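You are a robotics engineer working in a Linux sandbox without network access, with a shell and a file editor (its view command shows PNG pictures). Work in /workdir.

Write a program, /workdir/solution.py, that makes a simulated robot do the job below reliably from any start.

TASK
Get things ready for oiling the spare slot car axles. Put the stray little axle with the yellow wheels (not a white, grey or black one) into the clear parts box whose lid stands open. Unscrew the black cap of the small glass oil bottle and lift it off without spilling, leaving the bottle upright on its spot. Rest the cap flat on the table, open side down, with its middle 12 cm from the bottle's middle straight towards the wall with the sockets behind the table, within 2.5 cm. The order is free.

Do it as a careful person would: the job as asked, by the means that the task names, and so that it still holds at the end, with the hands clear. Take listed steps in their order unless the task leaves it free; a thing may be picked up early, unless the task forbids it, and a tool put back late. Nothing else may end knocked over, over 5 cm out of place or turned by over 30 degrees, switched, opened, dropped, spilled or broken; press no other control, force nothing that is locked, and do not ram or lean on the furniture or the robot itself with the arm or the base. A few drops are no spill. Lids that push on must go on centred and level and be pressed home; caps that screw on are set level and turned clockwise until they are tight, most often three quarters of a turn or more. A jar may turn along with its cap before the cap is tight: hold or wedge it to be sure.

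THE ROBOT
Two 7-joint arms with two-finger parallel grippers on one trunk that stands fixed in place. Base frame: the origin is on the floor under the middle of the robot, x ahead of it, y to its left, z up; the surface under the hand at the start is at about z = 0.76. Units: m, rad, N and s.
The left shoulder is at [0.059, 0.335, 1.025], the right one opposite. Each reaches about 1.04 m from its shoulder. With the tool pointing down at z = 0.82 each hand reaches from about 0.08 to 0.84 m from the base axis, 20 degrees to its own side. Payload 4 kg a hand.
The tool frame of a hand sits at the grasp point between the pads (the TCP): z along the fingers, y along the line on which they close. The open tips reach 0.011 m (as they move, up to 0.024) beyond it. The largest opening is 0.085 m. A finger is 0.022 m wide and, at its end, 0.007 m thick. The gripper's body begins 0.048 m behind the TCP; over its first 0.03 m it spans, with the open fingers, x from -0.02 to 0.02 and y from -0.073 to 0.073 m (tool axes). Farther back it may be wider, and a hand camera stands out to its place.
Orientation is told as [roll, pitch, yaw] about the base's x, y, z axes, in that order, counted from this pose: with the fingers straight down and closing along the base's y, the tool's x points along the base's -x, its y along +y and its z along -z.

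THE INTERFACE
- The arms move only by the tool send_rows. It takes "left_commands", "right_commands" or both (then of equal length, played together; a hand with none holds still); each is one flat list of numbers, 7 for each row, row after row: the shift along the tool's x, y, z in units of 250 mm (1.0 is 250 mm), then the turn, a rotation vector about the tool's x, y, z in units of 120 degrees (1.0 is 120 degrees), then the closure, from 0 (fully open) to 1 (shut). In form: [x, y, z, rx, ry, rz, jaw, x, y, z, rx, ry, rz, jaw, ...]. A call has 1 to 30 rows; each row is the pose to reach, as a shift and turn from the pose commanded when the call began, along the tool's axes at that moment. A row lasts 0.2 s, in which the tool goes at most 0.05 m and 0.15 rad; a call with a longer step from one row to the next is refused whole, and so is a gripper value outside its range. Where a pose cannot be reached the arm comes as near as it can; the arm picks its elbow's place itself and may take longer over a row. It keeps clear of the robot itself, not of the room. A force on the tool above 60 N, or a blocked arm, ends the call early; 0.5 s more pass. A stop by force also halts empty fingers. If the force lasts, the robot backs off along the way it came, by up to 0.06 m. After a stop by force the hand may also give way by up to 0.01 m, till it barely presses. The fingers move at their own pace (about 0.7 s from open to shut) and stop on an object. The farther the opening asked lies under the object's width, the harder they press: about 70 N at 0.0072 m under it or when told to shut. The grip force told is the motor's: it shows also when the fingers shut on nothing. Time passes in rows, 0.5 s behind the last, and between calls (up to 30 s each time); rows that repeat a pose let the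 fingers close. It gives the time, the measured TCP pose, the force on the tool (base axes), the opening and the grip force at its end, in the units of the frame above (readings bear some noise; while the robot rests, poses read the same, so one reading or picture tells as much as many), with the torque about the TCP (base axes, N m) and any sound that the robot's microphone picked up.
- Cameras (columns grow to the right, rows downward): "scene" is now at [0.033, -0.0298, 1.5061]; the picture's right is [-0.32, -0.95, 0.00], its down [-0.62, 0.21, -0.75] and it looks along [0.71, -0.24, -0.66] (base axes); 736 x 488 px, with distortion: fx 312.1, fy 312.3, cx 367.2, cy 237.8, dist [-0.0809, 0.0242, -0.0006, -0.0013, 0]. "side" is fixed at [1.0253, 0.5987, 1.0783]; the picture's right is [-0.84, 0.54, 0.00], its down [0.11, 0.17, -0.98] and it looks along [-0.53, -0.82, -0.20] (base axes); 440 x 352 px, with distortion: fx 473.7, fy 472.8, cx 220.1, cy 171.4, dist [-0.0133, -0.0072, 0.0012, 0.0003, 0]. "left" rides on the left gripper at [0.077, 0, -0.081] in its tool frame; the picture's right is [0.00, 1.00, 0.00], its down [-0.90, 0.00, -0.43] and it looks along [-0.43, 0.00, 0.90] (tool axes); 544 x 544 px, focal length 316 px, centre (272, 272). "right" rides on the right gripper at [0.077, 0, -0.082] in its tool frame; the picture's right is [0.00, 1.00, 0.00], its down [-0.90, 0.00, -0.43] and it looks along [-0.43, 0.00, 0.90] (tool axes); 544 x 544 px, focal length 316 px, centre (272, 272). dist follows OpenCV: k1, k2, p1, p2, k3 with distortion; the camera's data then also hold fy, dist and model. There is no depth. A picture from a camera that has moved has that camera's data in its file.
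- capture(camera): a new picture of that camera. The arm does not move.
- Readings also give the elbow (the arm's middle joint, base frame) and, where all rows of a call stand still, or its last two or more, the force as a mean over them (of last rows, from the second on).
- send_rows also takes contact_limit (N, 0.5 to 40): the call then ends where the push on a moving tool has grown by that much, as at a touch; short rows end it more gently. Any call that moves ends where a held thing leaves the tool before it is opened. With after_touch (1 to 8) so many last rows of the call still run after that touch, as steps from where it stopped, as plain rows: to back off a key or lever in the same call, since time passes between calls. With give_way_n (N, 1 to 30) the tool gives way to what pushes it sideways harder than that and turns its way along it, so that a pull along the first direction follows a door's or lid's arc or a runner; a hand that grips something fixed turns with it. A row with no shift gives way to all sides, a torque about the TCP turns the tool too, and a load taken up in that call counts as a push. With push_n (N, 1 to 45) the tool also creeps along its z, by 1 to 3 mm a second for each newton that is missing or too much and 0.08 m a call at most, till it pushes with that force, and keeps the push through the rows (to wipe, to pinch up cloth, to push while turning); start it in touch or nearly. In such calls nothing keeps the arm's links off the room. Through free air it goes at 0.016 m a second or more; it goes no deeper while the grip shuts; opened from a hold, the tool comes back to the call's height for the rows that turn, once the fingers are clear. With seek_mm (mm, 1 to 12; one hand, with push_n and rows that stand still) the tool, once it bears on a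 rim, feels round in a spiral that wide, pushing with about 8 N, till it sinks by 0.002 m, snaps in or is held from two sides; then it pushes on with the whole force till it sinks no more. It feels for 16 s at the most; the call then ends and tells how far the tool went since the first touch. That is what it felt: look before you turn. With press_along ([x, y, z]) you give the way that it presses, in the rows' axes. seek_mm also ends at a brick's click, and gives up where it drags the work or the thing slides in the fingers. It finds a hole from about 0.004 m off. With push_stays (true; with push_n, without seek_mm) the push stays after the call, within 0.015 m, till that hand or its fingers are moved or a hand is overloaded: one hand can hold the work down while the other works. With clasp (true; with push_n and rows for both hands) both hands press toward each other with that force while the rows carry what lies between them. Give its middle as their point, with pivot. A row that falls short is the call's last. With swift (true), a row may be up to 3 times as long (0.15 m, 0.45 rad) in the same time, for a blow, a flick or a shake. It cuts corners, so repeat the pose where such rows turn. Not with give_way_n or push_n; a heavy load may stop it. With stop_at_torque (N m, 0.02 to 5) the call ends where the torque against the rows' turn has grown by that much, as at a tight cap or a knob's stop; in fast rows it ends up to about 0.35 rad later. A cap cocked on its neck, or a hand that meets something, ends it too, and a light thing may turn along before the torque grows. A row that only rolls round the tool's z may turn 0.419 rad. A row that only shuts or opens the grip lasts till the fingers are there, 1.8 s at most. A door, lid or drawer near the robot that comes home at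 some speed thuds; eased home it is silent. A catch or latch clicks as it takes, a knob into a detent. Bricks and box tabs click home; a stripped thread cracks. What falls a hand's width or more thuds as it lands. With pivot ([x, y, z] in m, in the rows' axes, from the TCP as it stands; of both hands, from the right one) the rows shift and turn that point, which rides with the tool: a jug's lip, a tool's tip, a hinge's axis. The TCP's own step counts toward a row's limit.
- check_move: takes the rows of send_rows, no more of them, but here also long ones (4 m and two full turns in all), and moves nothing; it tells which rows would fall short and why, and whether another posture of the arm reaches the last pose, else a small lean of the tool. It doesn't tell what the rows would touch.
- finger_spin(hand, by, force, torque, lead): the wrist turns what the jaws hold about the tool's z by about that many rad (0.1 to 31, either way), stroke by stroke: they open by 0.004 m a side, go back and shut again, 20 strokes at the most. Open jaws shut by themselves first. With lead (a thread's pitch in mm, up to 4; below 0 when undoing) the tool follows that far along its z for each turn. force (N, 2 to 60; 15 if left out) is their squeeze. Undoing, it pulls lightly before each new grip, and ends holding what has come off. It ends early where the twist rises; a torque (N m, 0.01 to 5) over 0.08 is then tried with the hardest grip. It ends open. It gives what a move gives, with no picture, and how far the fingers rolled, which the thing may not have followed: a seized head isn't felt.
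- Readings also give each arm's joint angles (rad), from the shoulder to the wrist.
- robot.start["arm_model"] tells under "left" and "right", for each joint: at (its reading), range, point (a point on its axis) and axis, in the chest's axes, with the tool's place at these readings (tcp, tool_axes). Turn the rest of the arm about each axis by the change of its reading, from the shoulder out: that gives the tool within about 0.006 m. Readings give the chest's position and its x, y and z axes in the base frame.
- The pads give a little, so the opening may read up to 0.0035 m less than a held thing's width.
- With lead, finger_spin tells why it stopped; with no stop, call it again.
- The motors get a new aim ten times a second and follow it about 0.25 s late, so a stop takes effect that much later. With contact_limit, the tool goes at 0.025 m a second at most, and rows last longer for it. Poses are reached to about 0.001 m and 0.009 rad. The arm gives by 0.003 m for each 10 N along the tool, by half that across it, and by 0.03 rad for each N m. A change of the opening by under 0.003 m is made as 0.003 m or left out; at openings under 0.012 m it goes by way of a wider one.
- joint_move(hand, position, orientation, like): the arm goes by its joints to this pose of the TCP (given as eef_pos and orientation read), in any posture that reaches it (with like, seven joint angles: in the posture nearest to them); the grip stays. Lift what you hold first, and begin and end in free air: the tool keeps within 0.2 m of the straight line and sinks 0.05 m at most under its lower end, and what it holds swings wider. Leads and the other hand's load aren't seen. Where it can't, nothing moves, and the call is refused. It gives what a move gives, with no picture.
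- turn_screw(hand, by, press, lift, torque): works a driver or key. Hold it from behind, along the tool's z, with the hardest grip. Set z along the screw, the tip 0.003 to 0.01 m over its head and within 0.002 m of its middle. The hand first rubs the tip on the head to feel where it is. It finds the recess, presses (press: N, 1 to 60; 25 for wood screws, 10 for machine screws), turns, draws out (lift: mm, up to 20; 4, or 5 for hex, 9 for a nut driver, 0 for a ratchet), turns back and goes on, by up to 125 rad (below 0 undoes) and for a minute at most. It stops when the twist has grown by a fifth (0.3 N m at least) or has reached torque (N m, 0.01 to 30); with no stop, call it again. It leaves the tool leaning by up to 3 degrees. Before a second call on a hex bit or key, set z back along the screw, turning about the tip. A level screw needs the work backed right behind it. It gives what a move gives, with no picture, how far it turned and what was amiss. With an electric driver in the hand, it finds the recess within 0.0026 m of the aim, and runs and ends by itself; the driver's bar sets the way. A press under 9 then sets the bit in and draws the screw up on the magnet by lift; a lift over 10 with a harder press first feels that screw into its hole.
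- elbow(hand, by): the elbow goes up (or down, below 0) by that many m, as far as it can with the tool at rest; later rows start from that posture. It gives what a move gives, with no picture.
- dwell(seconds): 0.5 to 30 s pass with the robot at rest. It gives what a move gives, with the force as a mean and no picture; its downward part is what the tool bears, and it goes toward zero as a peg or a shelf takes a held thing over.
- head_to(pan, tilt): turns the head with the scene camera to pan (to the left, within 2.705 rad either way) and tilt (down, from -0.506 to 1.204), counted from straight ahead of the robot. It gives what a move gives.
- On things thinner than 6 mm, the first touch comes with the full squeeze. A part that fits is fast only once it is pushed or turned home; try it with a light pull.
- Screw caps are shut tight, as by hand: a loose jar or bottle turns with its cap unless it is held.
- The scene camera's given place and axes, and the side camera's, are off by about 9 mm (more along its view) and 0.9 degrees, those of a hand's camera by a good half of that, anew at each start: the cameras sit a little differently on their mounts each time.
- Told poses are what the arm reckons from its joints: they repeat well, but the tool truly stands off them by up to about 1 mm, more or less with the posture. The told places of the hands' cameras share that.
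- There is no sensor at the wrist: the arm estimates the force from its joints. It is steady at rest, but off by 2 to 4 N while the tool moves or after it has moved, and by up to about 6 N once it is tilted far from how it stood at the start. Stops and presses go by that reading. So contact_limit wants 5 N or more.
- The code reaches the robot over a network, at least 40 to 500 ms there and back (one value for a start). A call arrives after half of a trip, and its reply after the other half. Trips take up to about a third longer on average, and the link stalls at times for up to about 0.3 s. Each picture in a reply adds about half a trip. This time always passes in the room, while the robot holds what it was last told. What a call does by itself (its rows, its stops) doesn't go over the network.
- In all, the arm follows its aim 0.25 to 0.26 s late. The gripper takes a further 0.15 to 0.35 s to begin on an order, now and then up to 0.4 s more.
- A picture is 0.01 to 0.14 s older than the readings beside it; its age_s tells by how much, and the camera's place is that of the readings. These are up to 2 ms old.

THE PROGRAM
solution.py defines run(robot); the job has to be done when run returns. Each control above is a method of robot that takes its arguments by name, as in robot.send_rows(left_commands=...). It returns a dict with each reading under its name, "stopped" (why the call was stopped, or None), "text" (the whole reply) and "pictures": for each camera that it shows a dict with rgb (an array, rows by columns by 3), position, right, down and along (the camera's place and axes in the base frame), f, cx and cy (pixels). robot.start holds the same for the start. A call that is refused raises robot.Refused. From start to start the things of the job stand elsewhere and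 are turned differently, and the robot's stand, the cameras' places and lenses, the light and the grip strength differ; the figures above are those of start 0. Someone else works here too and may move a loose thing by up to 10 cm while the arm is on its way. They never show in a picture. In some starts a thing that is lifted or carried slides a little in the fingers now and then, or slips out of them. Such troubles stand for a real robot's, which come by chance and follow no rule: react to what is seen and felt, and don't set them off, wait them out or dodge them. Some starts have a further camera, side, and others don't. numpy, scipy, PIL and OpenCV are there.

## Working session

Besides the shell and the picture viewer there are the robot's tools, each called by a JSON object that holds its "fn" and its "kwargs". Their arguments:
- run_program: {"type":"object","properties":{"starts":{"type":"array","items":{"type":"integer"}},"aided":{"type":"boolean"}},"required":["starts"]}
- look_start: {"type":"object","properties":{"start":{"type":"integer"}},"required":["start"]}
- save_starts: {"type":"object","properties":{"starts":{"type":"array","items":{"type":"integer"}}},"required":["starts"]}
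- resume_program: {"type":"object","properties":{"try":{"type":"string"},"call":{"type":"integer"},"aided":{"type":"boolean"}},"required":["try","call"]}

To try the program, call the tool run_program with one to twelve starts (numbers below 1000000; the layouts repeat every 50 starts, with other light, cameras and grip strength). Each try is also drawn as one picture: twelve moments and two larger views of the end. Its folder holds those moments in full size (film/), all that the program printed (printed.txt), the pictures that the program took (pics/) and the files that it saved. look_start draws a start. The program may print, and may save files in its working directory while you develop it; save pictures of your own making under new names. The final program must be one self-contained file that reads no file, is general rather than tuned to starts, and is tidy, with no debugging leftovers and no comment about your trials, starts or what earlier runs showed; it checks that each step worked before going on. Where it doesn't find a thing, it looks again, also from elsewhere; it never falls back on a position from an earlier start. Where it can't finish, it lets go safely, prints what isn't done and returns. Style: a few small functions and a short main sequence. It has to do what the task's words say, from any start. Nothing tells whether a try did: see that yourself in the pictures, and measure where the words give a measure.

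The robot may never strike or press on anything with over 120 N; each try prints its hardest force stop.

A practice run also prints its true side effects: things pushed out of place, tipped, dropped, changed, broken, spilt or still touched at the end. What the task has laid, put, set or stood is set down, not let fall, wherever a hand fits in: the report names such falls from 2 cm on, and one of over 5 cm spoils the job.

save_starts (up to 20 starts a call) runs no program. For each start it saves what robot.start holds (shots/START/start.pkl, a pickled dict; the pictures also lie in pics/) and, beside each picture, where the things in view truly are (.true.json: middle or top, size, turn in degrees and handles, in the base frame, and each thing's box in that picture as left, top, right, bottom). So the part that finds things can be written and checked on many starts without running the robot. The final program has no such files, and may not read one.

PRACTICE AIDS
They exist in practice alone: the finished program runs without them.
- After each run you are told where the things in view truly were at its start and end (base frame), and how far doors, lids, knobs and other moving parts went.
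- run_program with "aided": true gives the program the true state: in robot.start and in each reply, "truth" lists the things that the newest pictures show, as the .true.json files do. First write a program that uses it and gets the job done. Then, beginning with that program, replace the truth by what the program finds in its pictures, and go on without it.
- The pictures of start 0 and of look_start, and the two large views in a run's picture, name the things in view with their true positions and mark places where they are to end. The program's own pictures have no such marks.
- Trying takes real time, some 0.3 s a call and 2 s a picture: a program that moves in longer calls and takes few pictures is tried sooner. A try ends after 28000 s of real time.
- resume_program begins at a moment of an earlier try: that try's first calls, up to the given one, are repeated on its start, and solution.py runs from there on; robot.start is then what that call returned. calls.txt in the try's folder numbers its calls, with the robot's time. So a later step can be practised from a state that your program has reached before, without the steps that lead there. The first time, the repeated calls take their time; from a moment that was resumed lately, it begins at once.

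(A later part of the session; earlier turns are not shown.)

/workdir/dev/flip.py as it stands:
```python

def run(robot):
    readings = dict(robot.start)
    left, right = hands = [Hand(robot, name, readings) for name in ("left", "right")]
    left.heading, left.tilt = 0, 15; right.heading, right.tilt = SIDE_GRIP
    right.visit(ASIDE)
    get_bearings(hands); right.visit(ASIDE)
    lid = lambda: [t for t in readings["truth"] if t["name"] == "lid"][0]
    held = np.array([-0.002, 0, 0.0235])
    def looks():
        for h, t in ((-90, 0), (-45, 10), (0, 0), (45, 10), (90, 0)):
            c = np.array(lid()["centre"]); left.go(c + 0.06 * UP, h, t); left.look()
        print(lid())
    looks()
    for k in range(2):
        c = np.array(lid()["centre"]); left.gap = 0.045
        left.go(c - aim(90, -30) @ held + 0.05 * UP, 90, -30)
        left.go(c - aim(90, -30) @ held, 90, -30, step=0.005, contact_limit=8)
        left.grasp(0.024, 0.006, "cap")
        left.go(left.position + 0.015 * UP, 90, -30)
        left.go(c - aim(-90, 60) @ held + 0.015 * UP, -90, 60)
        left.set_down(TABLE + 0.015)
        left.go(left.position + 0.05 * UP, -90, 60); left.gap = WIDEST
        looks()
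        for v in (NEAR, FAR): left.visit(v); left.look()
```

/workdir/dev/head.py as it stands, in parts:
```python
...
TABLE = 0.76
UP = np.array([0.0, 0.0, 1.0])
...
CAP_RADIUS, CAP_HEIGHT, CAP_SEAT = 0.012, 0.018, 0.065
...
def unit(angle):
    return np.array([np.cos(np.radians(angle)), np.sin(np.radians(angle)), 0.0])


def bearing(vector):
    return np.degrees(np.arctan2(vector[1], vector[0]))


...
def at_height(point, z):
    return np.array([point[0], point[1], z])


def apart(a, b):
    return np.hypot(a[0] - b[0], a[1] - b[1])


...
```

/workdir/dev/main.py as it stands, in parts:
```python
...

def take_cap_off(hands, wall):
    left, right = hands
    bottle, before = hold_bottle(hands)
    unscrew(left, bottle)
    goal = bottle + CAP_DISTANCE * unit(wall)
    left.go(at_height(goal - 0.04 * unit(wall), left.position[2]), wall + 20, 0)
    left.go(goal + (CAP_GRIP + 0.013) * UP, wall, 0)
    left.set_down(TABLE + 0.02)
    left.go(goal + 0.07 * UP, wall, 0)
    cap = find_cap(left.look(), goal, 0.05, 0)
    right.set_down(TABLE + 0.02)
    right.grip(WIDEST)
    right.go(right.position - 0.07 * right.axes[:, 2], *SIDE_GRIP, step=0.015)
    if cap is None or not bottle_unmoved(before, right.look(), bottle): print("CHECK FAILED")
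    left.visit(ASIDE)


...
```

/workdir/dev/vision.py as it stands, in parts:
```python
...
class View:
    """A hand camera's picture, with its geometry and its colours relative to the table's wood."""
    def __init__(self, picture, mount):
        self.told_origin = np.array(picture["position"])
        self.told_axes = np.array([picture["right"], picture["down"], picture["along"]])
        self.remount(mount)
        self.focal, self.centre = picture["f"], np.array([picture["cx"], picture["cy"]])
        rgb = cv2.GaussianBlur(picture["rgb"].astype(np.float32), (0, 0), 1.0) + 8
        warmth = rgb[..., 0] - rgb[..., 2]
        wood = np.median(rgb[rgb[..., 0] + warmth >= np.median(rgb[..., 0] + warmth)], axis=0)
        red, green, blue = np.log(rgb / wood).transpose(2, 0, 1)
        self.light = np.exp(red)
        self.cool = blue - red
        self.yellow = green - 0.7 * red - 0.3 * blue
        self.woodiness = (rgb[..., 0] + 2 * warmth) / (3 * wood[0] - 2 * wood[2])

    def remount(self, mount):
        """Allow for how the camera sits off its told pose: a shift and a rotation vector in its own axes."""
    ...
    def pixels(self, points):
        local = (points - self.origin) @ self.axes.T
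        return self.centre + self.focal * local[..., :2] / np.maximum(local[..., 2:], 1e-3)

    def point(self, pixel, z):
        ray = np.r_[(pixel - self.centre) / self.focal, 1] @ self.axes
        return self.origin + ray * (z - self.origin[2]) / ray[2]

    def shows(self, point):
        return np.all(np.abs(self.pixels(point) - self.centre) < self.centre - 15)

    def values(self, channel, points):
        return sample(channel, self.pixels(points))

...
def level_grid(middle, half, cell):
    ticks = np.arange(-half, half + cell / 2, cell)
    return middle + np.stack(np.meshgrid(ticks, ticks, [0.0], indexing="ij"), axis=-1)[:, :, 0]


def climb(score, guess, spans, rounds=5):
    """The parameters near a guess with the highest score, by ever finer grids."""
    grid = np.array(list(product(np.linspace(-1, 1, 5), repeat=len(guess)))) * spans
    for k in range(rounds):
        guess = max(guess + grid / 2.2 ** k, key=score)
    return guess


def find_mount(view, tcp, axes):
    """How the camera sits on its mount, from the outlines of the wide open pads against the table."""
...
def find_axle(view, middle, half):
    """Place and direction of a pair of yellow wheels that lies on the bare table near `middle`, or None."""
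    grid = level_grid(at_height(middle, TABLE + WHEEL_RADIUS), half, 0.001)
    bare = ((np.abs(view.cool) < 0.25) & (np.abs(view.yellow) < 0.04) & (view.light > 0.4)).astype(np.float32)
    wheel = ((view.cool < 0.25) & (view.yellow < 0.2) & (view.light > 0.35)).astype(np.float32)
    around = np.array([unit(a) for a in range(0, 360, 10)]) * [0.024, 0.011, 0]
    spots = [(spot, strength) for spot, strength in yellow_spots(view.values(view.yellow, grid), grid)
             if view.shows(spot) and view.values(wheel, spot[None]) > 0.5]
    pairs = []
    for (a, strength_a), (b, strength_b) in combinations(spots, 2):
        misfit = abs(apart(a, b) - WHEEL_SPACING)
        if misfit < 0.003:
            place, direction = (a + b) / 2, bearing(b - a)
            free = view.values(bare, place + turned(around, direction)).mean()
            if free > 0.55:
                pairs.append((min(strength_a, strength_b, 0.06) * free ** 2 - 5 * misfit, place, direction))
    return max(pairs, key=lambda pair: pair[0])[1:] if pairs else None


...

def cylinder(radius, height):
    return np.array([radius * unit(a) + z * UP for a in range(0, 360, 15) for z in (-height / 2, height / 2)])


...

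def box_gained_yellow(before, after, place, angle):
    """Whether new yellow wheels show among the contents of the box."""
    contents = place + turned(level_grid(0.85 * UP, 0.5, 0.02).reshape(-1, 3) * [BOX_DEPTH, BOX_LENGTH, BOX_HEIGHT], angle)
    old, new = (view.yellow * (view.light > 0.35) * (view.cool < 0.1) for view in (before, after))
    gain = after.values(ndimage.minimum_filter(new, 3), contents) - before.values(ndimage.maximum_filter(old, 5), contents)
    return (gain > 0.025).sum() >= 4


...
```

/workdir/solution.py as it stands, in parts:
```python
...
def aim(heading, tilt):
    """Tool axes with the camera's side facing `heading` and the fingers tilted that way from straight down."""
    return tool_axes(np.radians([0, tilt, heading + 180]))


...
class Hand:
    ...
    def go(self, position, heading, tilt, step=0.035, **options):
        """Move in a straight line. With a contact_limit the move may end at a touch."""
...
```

{"fn": "resume_program", "kwargs": {"try": "010_start519", "call": 65, "aided": true}}

```text
start 519: the program ran to its end; ended at 259 s after 68 calls; force stops 0; side effects: none; picture: runs/012_start519/film.png
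truly, at the start (base frame, m): front axle middle [0.595, -0.272, 0.764], turned 2.0 degrees; parts box middle [0.829, -0.003, 0.77], turned -90.0 degrees; axle oil bottle middle [0.54, 0.08, 0.8], turned -90.0 degrees; lid middle [0.54, 0.08, 0.834], turned -90.0 degrees; work table front strip top [0.575, 0.0, 0.76], turned -90.0 degrees
truly, at the end (base frame, m): front axle middle [0.844, 0.034, 0.777], turned -92.0 degrees; parts box middle [0.829, -0.003, 0.77], turned -90.0 degrees; axle oil bottle middle [0.539, 0.081, 0.8], turned -90.0 degrees; lid middle [0.66, 0.078, 0.769], turned 61.0 degrees; work table front strip top [0.575, 0.0, 0.76], turned -90.0 degrees; throttle plunger middle [0.822, 0.27, 0.81], slid to -0.0 (shut 0.0, open 0.013); tarnished pickup shoe middle [0.814, 0.055, 0.769], turned 2.0 degrees; tarnished pickup shoe middle [0.812, 0.051, 0.767], turned -171.0 degrees; parts brush middle [0.78, -0.51, 0.768], turned -82.0 degrees; box divider middle [0.814, 0.037, 0.771], turned -90.0 degrees; worn pickup shoe middle [0.821, 0.051, 0.767], turned 50.0 degrees; motor end bell middle [0.817, 0.031, 0.773], turned -87.0 degrees; bright pickup shoe middle [0.818, 0.041, 0.766], turned 2.0 degrees; worn pickup shoe middle [0.821, 0.047, 0.767], turned 28.0 degrees; motor bulkhead middle [0.816, 0.031, 0.765], turned -3.0 degrees; slot car tyre middle [0.808, 0.005, 0.771], turned -75.0 degrees
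truly, parts that move: purple car rear wheels turns from 0 (shut) to 360 (open) degrees: 0 at the start, 0 to 0 on the way, 0 at the end; purple car front wheels turns from 0 (shut) to 360 (open) degrees: 0 at the start, 0 to 0 on the way, 0 at the end; throttle plunger slides from 0 (shut) to 13 (open) mm: -0 at the start, -0 to -0 on the way, -0 at the end
{'name': 'lid', 'centre': [0.66, 0.08, 0.769], 'size': [0.024, 0.024, 0.018], 'yaw': 60.0, 'tilt': 0, 'foot_top_z': [0.76, 0.778]}
{'name': 'lid', 'centre': [0.66, 0.079, 0.772], 'size': [0.024, 0.024, 0.018], 'yaw': 180.0, 'tilt': 90, 'foot_top_z': [0.756, 0.788]}
{'name': 'lid', 'centre': [0.66, 0.078, 0.769], 'size': [0.024, 0.024, 0.018], 'yaw': 61.0, 'tilt': 0, 'foot_top_z': [0.76, 0.778]}
```

```bash
cd /workdir && python3 - <<'E'
s=open('dev/flip.py').read()
s=s.replace("for k in range(2):","for h0 in (90, -90):").replace("aim(90, -30)","aim(h0, -30)").replace(", 90, -30",", h0, -30").replace("left.go(c - aim(-90, 60)","left.go(c + [0, .08 * (h0 > 0), 0] - aim(-90, 60)")
open('dev/flip.py','w').write(s)
E
cat dev/{head,vision,motion,main,flip,wrap}.py > solution.py
```

```text
(no output)
```

{"fn": "resume_program", "kwargs": {"try": "010_start519", "call": 65, "aided": true}}

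```text
start 519: the program ran to its end; ended at 253 s after 67 calls; force stops 0; side effects: none; picture: runs/013_start519/film.png
truly, at the start (base frame, m): front axle middle [0.595, -0.272, 0.764], turned 2.0 degrees; parts box middle [0.829, -0.003, 0.77], turned -90.0 degrees; axle oil bottle middle [0.54, 0.08, 0.8], turned -90.0 degrees; lid middle [0.54, 0.08, 0.834], turned -90.0 degrees; work table front strip top [0.575, 0.0, 0.76], turned -90.0 degrees
truly, at the end (base frame, m): front axle middle [0.844, 0.034, 0.777], turned -92.0 degrees; parts box middle [0.829, -0.003, 0.77], turned -90.0 degrees; axle oil bottle middle [0.539, 0.081, 0.8], turned -90.0 degrees; lid middle [0.661, 0.162, 0.769], turned 124.0 degrees; work table front strip top [0.575, 0.0, 0.76], turned -90.0 degrees; throttle plunger middle [0.822, 0.27, 0.81], slid to -0.0 (shut 0.0, open 0.013); tarnished pickup shoe middle [0.814, 0.055, 0.769], turned 2.0 degrees; parts brush middle [0.78, -0.51, 0.768], turned -82.0 degrees; tarnished pickup shoe middle [0.812, 0.051, 0.767], turned -171.0 degrees; box divider middle [0.814, 0.037, 0.771], turned -90.0 degrees; worn pickup shoe middle [0.821, 0.051, 0.767], turned 50.0 degrees; motor end bell middle [0.817, 0.031, 0.773], turned -87.0 degrees; bright pickup shoe middle [0.818, 0.041, 0.766], turned 2.0 degrees; worn pickup shoe middle [0.821, 0.047, 0.767], turned 28.0 degrees; motor bulkhead middle [0.816, 0.031, 0.765], turned -3.0 degrees; slot car tyre middle [0.808, 0.005, 0.771], turned -75.0 degrees
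truly, parts that move: purple car rear wheels turns from 0 (shut) to 360 (open) degrees: 0 at the start, 0 to 0 on the way, 0 at the end; purple car front wheels turns from 0 (shut) to 360 (open) degrees: 0 at the start, 0 to 0 on the way, 0 at the end; throttle plunger slides from 0 (shut) to 13 (open) mm: -0 at the start, -0 to -0 on the way, -0 at the end
{'name': 'lid', 'centre': [0.66, 0.08, 0.769], 'size': [0.024, 0.024, 0.018], 'yaw': 60.0, 'tilt': 0, 'foot_top_z': [0.76, 0.778]}
{'name': 'lid', 'centre': [0.66, 0.161, 0.772], 'size': [0.024, 0.024, 0.018], 'yaw': -180.0, 'tilt': 90, 'foot_top_z': [0.756, 0.788]}
{'name': 'lid', 'centre': [0.661, 0.162, 0.769], 'size': [0.024, 0.024, 0.018], 'yaw': 124.0, 'tilt': 180, 'foot_top_z': [0.76, 0.778]}
```

{"fn": "resume_program", "kwargs": {"try": "010_start74", "call": 58, "aided": true}}

```text
start 74: the program ran to its end; ended at 258 s after 64 calls; force stops 0; side effects: none; picture: runs/014_start74/film.png
truly, at the start (base frame, m): front axle middle [0.567, 0.059, 0.764], turned 98.0 degrees; parts box middle [0.779, -0.053, 0.77], turned -90.0 degrees; axle oil bottle middle [0.49, 0.03, 0.8], turned -90.0 degrees; lid middle [0.49, 0.03, 0.834], turned -90.0 degrees; work table front strip top [0.525, -0.05, 0.76], turned -90.0 degrees; throttle plunger middle [0.772, 0.22, 0.81], slid to -0.0 (shut 0.0, open 0.013); motor armature middle [0.766, -0.095, 0.774], turned -152.0 degrees; box divider middle [0.764, -0.087, 0.771], turned -90.0 degrees; motor magnet middle [0.754, -0.073, 0.765], turned -106.0 degrees; motor magnet middle [0.762, -0.072, 0.772], turned 174.0 degrees; motor armature middle [0.76, -0.097, 0.765], turned -165.0 degrees; motor magnet middle [0.766, -0.08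, 0.772], turned -96.0 degrees; motor armature middle [0.764, -0.105, 0.765], turned 165.0 degrees; motor magnet middle [0.763, -0.068, 0.772], turned -6.0 degrees; slot car tyre middle [0.758, -0.045, 0.771], turned -75.0 degrees; slot car tyre middle [0.759, -0.056, 0.767], turned -83.0 degrees
truly, at the end (base frame, m): front axle middle [0.791, -0.014, 0.779], turned 98.0 degrees; parts box middle [0.779, -0.053, 0.77], turned -90.0 degrees; axle oil bottle middle [0.49, 0.029, 0.8], turned -90.0 degrees; lid middle [0.609, 0.108, 0.769], turned 119.0 degrees; work table front strip top [0.525, -0.05, 0.76], turned -90.0 degrees; throttle plunger middle [0.772, 0.22, 0.81], slid to -0.0 (shut 0.0, open 0.013); speed controller middle [0.78, 0.22, 0.779], turned -90.0 degrees; parts brush middle [0.73, -0.56, 0.768], turned -82.0 degrees; tarnished pickup shoe middle [0.764, 0.005, 0.769], turned 2.0 degrees; tarnished pickup shoe middle [0.762, 0.001, 0.767], turned -171.0 degrees; worn pickup shoe middle [0.771, 0.001, 0.767], turned 50.0 degrees; box divider middle [0.764, -0.013, 0.771], turned -90.0 degrees; worn pickup shoe middle [0.771, -0.003, 0.767], turned 28.0 degrees; bright pickup shoe middle [0.768, -0.009, 0.766], turned 2.0 degrees; motor end bell middle [0.767, -0.019, 0.773], turned -87.0 degrees; motor bulkhead middle [0.766, -0.019, 0.765], turned -3.0 degrees
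truly, parts that move: throttle plunger slides from 0 (shut) to 13 (open) mm: -0 at the start, -0 to -0 on the way, -0 at the end; purple car rear wheels turns from 0 (shut) to 360 (open) degrees: 0 at the start, 0 to 0 on the way, 0 at the end
{'name': 'lid', 'centre': [0.609, 0.029, 0.769], 'size': [0.024, 0.024, 0.018], 'yaw': 59.0, 'tilt': 0, 'foot_top_z': [0.76, 0.778]}
{'name': 'lid', 'centre': [0.609, 0.109, 0.772], 'size': [0.024, 0.024, 0.018], 'yaw': 180.0, 'tilt': 90, 'foot_top_z': [0.756, 0.788]}
{'name': 'lid', 'centre': [0.609, 0.108, 0.769], 'size': [0.024, 0.024, 0.018], 'yaw': 119.0, 'tilt': 180, 'foot_top_z': [0.76, 0.778]}
```

```bash
cd /workdir && cat > dev/caps.py <<'E'
import pickle,glob,sys
exec(open('dev/head.py').read()+open('dev/vision.py').read())
ims=[]
for f in sorted(sum([glob.glob(a+'/log.pkl') for a in sys.argv[1:]],[])):
    L=pickle.load(open(f,'rb')); sh={}
    for e in L[:2]: sh[e['hand']]=find_mount(View(e['pic'],np.zeros(6)),e['p'],e['R'])
    for e in L:
        if e['tag']!='looks': continue
        v=View(e['pic'],sh[e['hand']]); t=[t for t in e['truth'] if t['name']=='lid'][0]
        u,w=v.pixels(np.array(t['centre'])).astype(int)
        ims.append(cv2.resize(e['pic']['rgb'][w-45:w+45,u-45:u+45,::-1],(200,200),interpolation=cv2.INTER_CUBIC))
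cv2.imwrite('dev/m0.png',np.vstack([np.hstack(ims[i:i+5]) for i in range(0,len(ims),5)]))
E
python3 dev/caps.py 'runs/013_*' 'runs/014_*'
```

```text
(no output)
```

View /workdir/dev/m0.png

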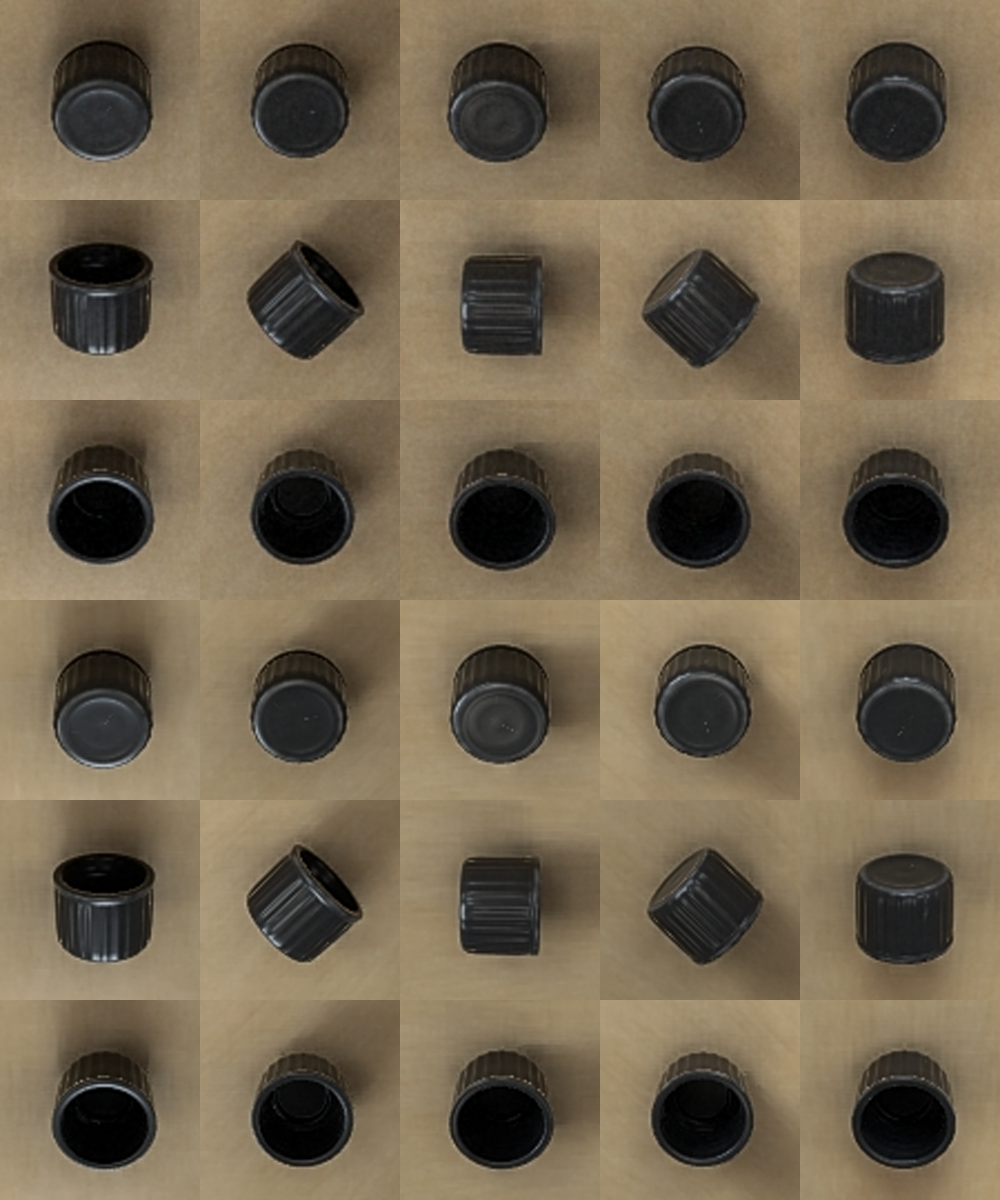

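```bash
cd /workdir && python3 - <<'E'
s=open('dev/vision.py').read()
s=s.replace('''        self.woodiness = (rgb[..., 0] + 2 * warmth) / (3 * wood[0] - 2 * wood[2])
''','''        self.woodiness = (rgb[..., 0] + 2 * warmth) / (3 * wood[0] - 2 * wood[2])
        self.bare = np.float32((np.abs(self.cool) < 0.25) & (np.abs(self.yellow) < 0.04) & (self.light > 0.4))
''')
s=s.replace('''    bare = ((np.abs(view.cool) < 0.25) & (np.abs(view.yellow) < 0.04) & (view.light > 0.4)).astype(np.float32)
    wheel = ((view.cool < 0.25) & (view.yellow < 0.2) & (view.light > 0.35)).astype(np.float32)
''','''    wheel = np.float32((view.cool < 0.25) & (view.yellow < 0.2) & (view.light > 0.35))
''').replace("view.values(bare,","view.values(view.bare,")
i,j=s.index('def cylinder('),s.index('def box_gained_yellow')
s=s[:i]+'''def ring(axis, radius):
    spokes = Rotation.from_rotvec(np.outer(np.radians(np.arange(0, 360, 15)), axis))
    return radius * spokes.apply(unit(bearing(axis) + 90))


def fit_cap(view, guess, axis):
    """Middle of a cap with the given axis that fits the picture best near a guess, and the contrast round it."""
    shape = np.vstack([ring(axis, CAP_RADIUS) + end * (CAP_HEIGHT / 2 - 0.001) * axis for end in (-1, 1)])

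    def outline(place):
        return view.contrast(view.woodiness, at_height(place, guess[2]) + shape)

    best = climb(lambda place: outline(place).mean(), guess[:2], 0.007)
    return at_height(best, guess[2]), outline(best)


def find_cap(view, middle, half, seat):
    """Place on the table under the black cap, which is near `middle` and `seat` above the table; or None."""
    grid = level_grid(at_height(middle, TABLE + seat + CAP_HEIGHT / 2), half, 0.002)
    core, surround = (ndimage.gaussian_filter(view.values(view.woodiness, grid), sigma) for sigma in (3, 9))
    dip = surround - core
    found = []
    for guess in grid[(dip == ndimage.maximum_filter(dip, 7)) & (dip > 0.15) & (core < 0.45)]:
        if view.shows(guess) and view.values(view.bare, guess + ring(UP, 0.025)).mean() > 0.4:
            place, contrast = fit_cap(view, guess, UP)
            found.append((np.clip(contrast / 0.4, 0, 1).mean(), at_height(place, TABLE)))
    match, place = max(found, key=lambda cap: cap[0], default=(0, None))
    return place if match > 0.62 else None


def cap_pose(view, place):
    """Middle of the cap that lies at a place on the table, and the way its mouth faces: that end is far darker."""
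    stances = [(UP, CAP_HEIGHT / 2), *((unit(a), CAP_RADIUS) for a in range(0, 180, 10))]
    fits = [(axis, *fit_cap(view, place + height * UP, axis)) for axis, height in stances]
    axis, middle, _ = max(fits, key=lambda fit: fit[2].mean())
    near_end = axis * np.copysign(1, axis @ (view.origin - middle))
    face, edge = (view.values(view.light, middle + near_end * CAP_HEIGHT / 2 + ring(axis, r)) for r in (0.005, CAP_RADIUS))
    return middle, near_end if np.median(face) < 0.5 * np.percentile(edge, 30) else -near_end


'''+s[j:]
open('dev/vision.py','w').write(s)
E
cat > dev/t7.py <<'E'
import pickle,glob,sys,json
src=open('dev/head.py').read()+open('dev/vision.py').read()
src=src.replace("    match, place = max(found","    CAND[:]=found\n    match, place = max(found").replace("    return middle, near_end if","    DBG[:]=[fits[0][2].mean(),max(f[2].mean() for f in fits[1:]),np.median(face),np.percentile(edge,30)]\n    return middle, near_end if")
CAND=[];DBG=[]
exec(src)
np.set_printoptions(precision=2,suppress=True,linewidth=200)
for f in sorted(sum([glob.glob(a+'/log.pkl') for a in sys.argv[1:]],[])):
    L=pickle.load(open(f,'rb')); sh={}
    for e in L[:2]: sh[e['hand']]=find_mount(View(e['pic'],np.zeros(6)),e['p'],e['R'])
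    for e in L:
        v=View(e['pic'],sh[e['hand']])
        if f[5:8] in('013','014'):
            t=[t for t in e['truth'] if t['name']=='lid'][0]; c=np.array(t['centre'])
            if e['tag']!='looks':
                find_cap(v,v.point(v.centre,TABLE),.25,0); print('  survey',t['tilt'],[(round(float(m),2),int(apart(p,c)*1000)) for m,p in CAND]); continue
        elif e['tag']=='take_cap_off' and e['hand']=='left': c=e['p']; t=dict(tilt=0)
        else: continue
        p=find_cap(v,c,.04,0); m=max(m for m,_ in CAND)
        r=cap_pose(v,p if p is not None else at_height(c,TABLE)); print(f[5:20],t['tilt'],round(m,2),(r[0]-c)[:2]*1000,r[1],np.array(DBG))
E
python3 dev/t7.py 'runs/013_*' 'runs/014_*' 'runs/010_*' 'runs/009_*'
```

```text
009_start10/log 0 0.83 [ 2.24 -2.  ] [-0. -0. -1.] [0.37 0.34 0.35 0.4 ]
009_start12/log 0 0.8 [ 1.2  -0.41] [-0. -0. -1.] [0.35 0.32 0.31 0.38]
009_start13/log 0 0.82 [ 0.06 -0.98] [-0. -0. -1.] [0.38 0.34 0.32 0.38]
009_start14/log 0 0.79 [ 1.02 -0.95] [-0. -0. -1.] [0.34 0.31 0.3  0.38]
009_start5/log. 0 0.85 [-0.09 -0.33] [-0. -0. -1.] [0.41 0.35 0.31 0.4 ]
009_start6/log. 0 0.8 [-0.87 -0.98] [-0. -0. -1.] [0.35 0.33 0.37 0.4 ]
009_start8/log. 0 0.85 [0.3  0.57] [-0. -0. -1.] [0.39 0.34 0.37 0.43]
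009_start9/log. 0 0.78 [-0.09 -0.95] [-0. -0. -1.] [0.35 0.31 0.32 0.4 ]
010_start1015/l 0 0.72 [ 1.05 -0.15] [-0. -0. -1.] [0.31 0.3  0.33 0.39]
010_start121/lo 0 0.85 [ 1.44 -1.13] [-0. -0. -1.] [0.39 0.32 0.36 0.44]
010_start20016/ 0 0.77 [-0.59 -1.13] [-0. -0. -1.] [0.33 0.28 0.33 0.41]
010_start250030 0 0.81 [-0.59 -0.98] [-0. -0. -1.] [0.35 0.32 0.29 0.39]
010_start31025/ 0 0.8 [ 1.02 -0.15] [-0. -0. -1.] [0.36 0.32 0.32 0.41]
010_start4423/l 0 0.83 [ 0.72 -1.13] [-0. -0. -1.] [0.37 0.32 0.34 0.41]
010_start519/lo 0 0.82 [-0.33 -0.8 ] [-0. -0. -1.] [0.36 0.32 0.31 0.41]
010_start6029/l 0 0.76 [ 1.82 -1.61] [-0. -0. -1.] [0.32 0.3  0.34 0.4 ]
010_start73020/ 0 0.8 [ 0.33 -0.74] [-0. -0. -1.] [0.35 0.31 0.36 0.41]
010_start74/log 0 0.85 [-1.61 -1.13] [-0. -0. -1.] [0.4  0.35 0.33 0.41]
010_start777/lo 0 0.83 [ 0.18 -0.74] [-0. -0. -1.] [0.36 0.31 0.31 0.39]
010_start909022 0 0.76 [2.09 0.72] [-0. -0. -1.] [0.33 0.3  0.29 0.41]
  survey 0 [(0.35, 240), (0.35, 203), (0.43, 249), (0.44, 134), (0.36, 102), (0.36, 218), (0.59, 76), (0.59, 193), (1.0, 0), (0.48, 169), (0.42, 229), (0.43, 301)]
  survey 0 [(0.41, 417), (0.41, 176), (0.26, 424), (0.36, 392), (0.34, 95), (0.54, 364), (0.56, 103), (1.0, 0), (0.47, 313), (0.55, 431), (0.42, 222), (0.4, 457), (0.53, 350), (0.39, 560), (0.29, 501), (0.57, 289)]
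  survey 0 [(0.35, 203), (0.35, 241), (0.43, 249), (0.62, 146), (0.41, 297), (0.37, 103), (0.36, 218), (0.59, 76), (0.59, 193), (1.0, 0), (0.48, 169), (0.43, 228), (0.45, 301)]
  survey 0 [(0.41, 417), (0.41, 176), (0.26, 424), (0.35, 394), (0.34, 95), (0.54, 364), (0.56, 103), (1.0, 1), (0.47, 313), (0.55, 431), (0.42, 222), (0.4, 458), (0.53, 349), (0.38, 560), (0.28, 500), (0.58, 289)]
  survey 0 [(0.4, 337), (0.36, 230), (0.35, 242), (0.97, 1)]
013_start519/lo 0 0.81 [ 0.15 -1.35] [-0. -0. -1.] [0.37 0.33 0.31 0.46]
013_start519/lo 0 0.81 [ 0.87 -0.72] [-0. -0. -1.] [0.37 0.29 0.24 0.45]
013_start519/lo 0 0.83 [0.3  0.54] [-0. -0. -1.] [0.37 0.32 0.31 0.39]
013_start519/lo 0 0.85 [-0.59  1.02] [0. 0. 1.] [0.36 0.28 0.23 0.47]
013_start519/lo 0 0.91 [-1.28  0.63] [0. 0. 1.] [0.38 0.32 0.21 0.47]
013_start519/lo 90 0.86 [ 0.   -1.67] [-0. -1. -0.] [0.39 0.43 0.08 0.29]
013_start519/lo 90 0.69 [ 0.06 -0.39] [-0. -1. -0.] [0.32 0.43 0.1  0.34]
013_start519/lo 90 0.6 [-0.39  0.18] [0. 1. 0.] [0.26 0.34 0.34 0.34]
013_start519/lo 90 0.61 [-1.26 -0.33] [-0. -1. -0.] [0.25 0.34 0.45 0.46]
013_start519/lo 90 0.9 [-1.67 -0.99] [-0. -1. -0.] [0.39 0.4  0.32 0.39]
  survey 90 [(0.35, 250), (0.32, 228), (0.75, 1)]
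  survey 90 [(0.35, 218), (0.35, 209), (0.4, 213), (0.41, 187), (0.61, 173), (0.37, 255), (0.36, 176), (0.37, 142), (0.59, 150), (0.58, 115), (0.93, 0), (0.49, 199), (0.4, 281), (0.45, 282)]
013_start519/lo 180 0.76 [ 0.33 -0.07] [0. 0. 1.] [0.41 0.37 0.05 0.41]
013_start519/lo 180 0.78 [-0.56  0.01] [0. 0. 1.] [0.41 0.34 0.07 0.39]
013_start519/lo 180 0.79 [-1.37  0.  ] [0. 0. 1.] [0.39 0.35 0.06 0.38]
013_start519/lo 180 0.84 [-1.76 -0.56] [0. 0. 1.] [0.38 0.32 0.06 0.4 ]
013_start519/lo 180 0.86 [-1.46 -1.37] [0. 0. 1.] [0.41 0.36 0.07 0.39]
  survey 180 [(0.4, 295), (0.35, 252), (0.36, 230), (0.87, 0)]
  survey 180 [(0.34, 218), (0.35, 209), (0.43, 187), (0.4, 214), (0.61, 175), (0.36, 176), (0.36, 141), (0.6, 151), (0.59, 115), (0.99, 0), (0.49, 198), (0.43, 281), (0.44, 280)]
  survey 0 [(0.34, 157), (0.35, 230), (0.42, 267), (0.37, 33), (0.36, 257), (0.51, 14), (0.6, 235), (0.35, 186), (0.35, 153), (0.47, 299), (0.51, 291)]
  survey 0 [(0.34, 191), (0.35, 285), (0.42, 329), (0.37, 320), (0.79, 0), (0.58, 297), (0.59, 46), (0.44, 313), (0.44, 170), (0.42, 228), (0.51, 200), (0.54, 350), (0.26, 501), (0.57, 301)]
  survey 0 [(0.34, 158), (0.35, 230), (0.42, 268), (0.37, 33), (0.36, 257), (0.51, 13), (0.59, 235), (0.34, 153), (0.33, 185), (0.38, 229), (0.48, 300), (0.51, 291)]
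014_start74/log 0 0.85 [0.   0.89] [-0. -0. -1.] [0.4  0.35 0.31 0.43]
014_start74/log 0 0.85 [0.09 0.56] [-0. -0. -1.] [0.4  0.31 0.24 0.44]
014_start74/log 0 0.87 [0.06 0.33] [-0. -0. -1.] [0.41 0.35 0.33 0.4 ]
014_start74/log 0 0.89 [0.63 0.45] [-0. -0. -1.] [0.39 0.3  0.24 0.47]
014_start74/log 0 0.95 [0.87 0.52] [0. 0. 1.] [0.43 0.36 0.22 0.51]
014_start74/log 90 0.9 [-0.18  0.74] [-0. -1. -0.] [0.43 0.47 0.07 0.28]
014_start74/log 90 0.72 [-0.59  0.26] [-0. -1. -0.] [0.34 0.46 0.11 0.37]
014_start74/log 90 0.62 [-0.25  0.48] [0. 1. 0.] [0.29 0.39 0.33 0.35]
014_start74/log 90 0.64 [ 0.3  -0.75] [-0. -1. -0.] [0.27 0.37 0.48 0.46]
014_start74/log 90 0.96 [ 0.57 -0.92] [-0. -1. -0.] [0.44 0.45 0.33 0.37]
  survey 90 [(0.41, 235), (0.58, 234), (0.49, 234), (0.51, 280), (0.45, 163), (0.88, 1)]
  survey 90 [(0.34, 150), (0.35, 178), (0.42, 196), (0.37, 112), (0.36, 179), (0.91, 1), (0.6, 91), (0.6, 158), (0.32, 182), (0.33, 238), (0.47, 280), (0.51, 324)]
014_start74/log 180 0.78 [-0.39  1.48] [0. 0. 1.] [0.44 0.39 0.05 0.41]
014_start74/log 180 0.8 [-1.13  0.59] [0. 0. 1.] [0.44 0.37 0.06 0.4 ]
014_start74/log 180 0.82 [-1.63 -0.33] [0. 0. 1.] [0.43 0.39 0.06 0.37]
014_start74/log 180 0.89 [-0.95 -1.28] [0. 0. 1.] [0.42 0.35 0.07 0.39]
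014_start74/log 180 0.9 [ 0.39 -1.55] [0. 0. 1.] [0.46 0.4  0.07 0.4 ]
  survey 180 [(0.32, 264), (0.4, 235), (0.57, 234), (0.5, 232), (0.51, 280), (0.44, 162), (0.44, 162), (0.97, 1)]
  survey 180 [(0.34, 152), (0.35, 178), (0.42, 196), (0.37, 112), (0.36, 178), (1.0, 1), (0.6, 91), (0.6, 156), (0.36, 182), (0.46, 281), (0.5, 323)]
```

```bash
cd /workdir && cat > dev/data.py <<'E'
import pickle,glob,json,re,os,numpy as np
def truth(n):
    T={}
    for f in sorted(glob.glob(f'shots/{n%50}/pics/*.true.json')):
        d=json.load(open(f)); d=d if isinstance(d,list) else d.get('things',d)
        for t in d:
            if t['name']=='front axle' and t['centre'][2]>0.768: continue
            T.setdefault(t['name'],t)
    return T
def runs(pats,G):
    for f in sorted(sum([glob.glob(a+'/log.pkl') for a in pats],[])):
        L=pickle.load(open(f,'rb')); c=f.replace('log.pkl','mount.pkl')
        if not os.path.exists(c): pickle.dump({e['hand']:G['find_mount'](G['View'](e['pic'],np.zeros(6)),e['p'],e['R']) for e in L[:2]},open(c,'wb'))
        sh=pickle.load(open(c,'rb')); n=int(re.search(r'start(\d+)',f)[1])
        yield f.split('/')[1],truth(n),[(e,G['View'](e['pic'],sh[e['hand']])) for e in L]
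E
cat > dev/t8.py <<'E'
import sys,collections; sys.path.insert(0,'dev')
from data import *
exec(open('dev/head.py').read()+open('dev/vision.py').read())
np.set_printoptions(precision=2,suppress=True,linewidth=200)
S=collections.defaultdict(list); E=collections.defaultdict(list)
shape=np.vstack([ring(UP, CAP_RADIUS) + end * (CAP_HEIGHT / 2 - 0.001) * UP for end in (-1, 1)])
for name,T,L in runs(['runs/009_*','runs/010_*'],globals()):
    b=np.array(T['axle oil bottle']['centre']); seen=set()
    for e,v in L:
        key=(e['hand'],tuple(e['p'].round(2)))
        if key in seen and e['tag']!='take_cap_off': continue
        seen.add(key); tag=e['tag']; seat=CAP_SEAT; c=b
        if tag=='take_cap_off':
            tag+=e['hand']
            if e['hand']=='left': seat=0; c=b+[.12,0,0]
        if tag in('pick_axle','put_axle_in_box'): continue
        grid = level_grid(at_height(c if tag not in('survey','get_bearings') else v.point(v.centre,TABLE), TABLE + seat + CAP_HEIGHT / 2), .25 if tag in('survey','get_bearings') else .03, 0.002)
        core, surround = (ndimage.gaussian_filter(v.values(v.woodiness, grid), sigma) for sigma in (3, 9)); dip = surround - core
        for g in grid[(dip == ndimage.maximum_filter(dip, 7)) & (dip > 0.15) & (core < 0.45)]:
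            if not v.shows(g): continue
            p,con=fit_cap(v,g,UP); ok=apart(p,c)<.008 and tag!='take_cap_offright'
            lg=v.contrast(np.log(np.maximum(v.woodiness,0.15)),p+shape)
            S[tag,ok].append([np.clip(con/.4,0,1).mean(),np.clip(con/.25,0,1).mean(),np.clip(lg/.6,0,1).mean(),np.clip(lg/.9,0,1).mean(),v.values(v.bare,p+ring(UP,.025)).mean()])
            if ok: E[tag].append((p-c)[:2]*1000)
for k,d in sorted(S.items()): d=np.array(d); print(k,len(d),d.min(0) if k[1] else d.max(0),np.median(d,0))
for k,d in E.items(): d=np.array(d); print(k,d.mean(0),d.std(0),np.abs(d).max(0))
E
time python3 dev/t8.py
```

```text
('get_bearings', np.False_) 874 [0.78 0.85 0.72 0.64 1.  ] [0.36 0.46 0.44 0.37 0.4 ]
('get_bearings', True) 14 [0.35 0.36 0.37 0.36 0.38] [0.69 0.75 0.73 0.67 0.94]
('hold_bottle', True) 20 [0.82 0.94 0.85 0.73 0.48] [0.92 0.97 0.95 0.84 0.75]
('look_at_bottle', True) 20 [0.78 0.86 0.86 0.7  0.94] [0.84 0.92 0.93 0.81 0.97]
('survey', np.False_) 148 [0.59 0.64 0.69 0.62 0.67] [0.38 0.46 0.45 0.39 0.4 ]
('survey', True) 21 [0.62 0.65 0.65 0.61 0.83] [0.69 0.75 0.75 0.68 0.98]
('take_cap_offleft', np.False_) 31 [0.6  0.65 0.67 0.58 0.92] [0.47 0.53 0.52 0.43 0.79]
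('take_cap_offleft', True) 20 [0.72 0.87 0.83 0.66 0.96] [0.8  0.92 0.92 0.78 1.  ]
get_bearings [1.14 0.36] [0.65 0.72] [2.05 1.48]
survey [0.12 0.64] [0.84 0.72] [2.19 1.85]
look_at_bottle [0.25 0.37] [0.71 0.69] [1.68 2.3 ]
hold_bottle [0.3  0.65] [0.93 1.39] [2.72 3.26]
take_cap_offleft [ 0.74 -0.29] [1.27 0.8 ] [3.2  1.82]
real	0m24.245s
user	0m24.098s
sys	0m0.332s
```

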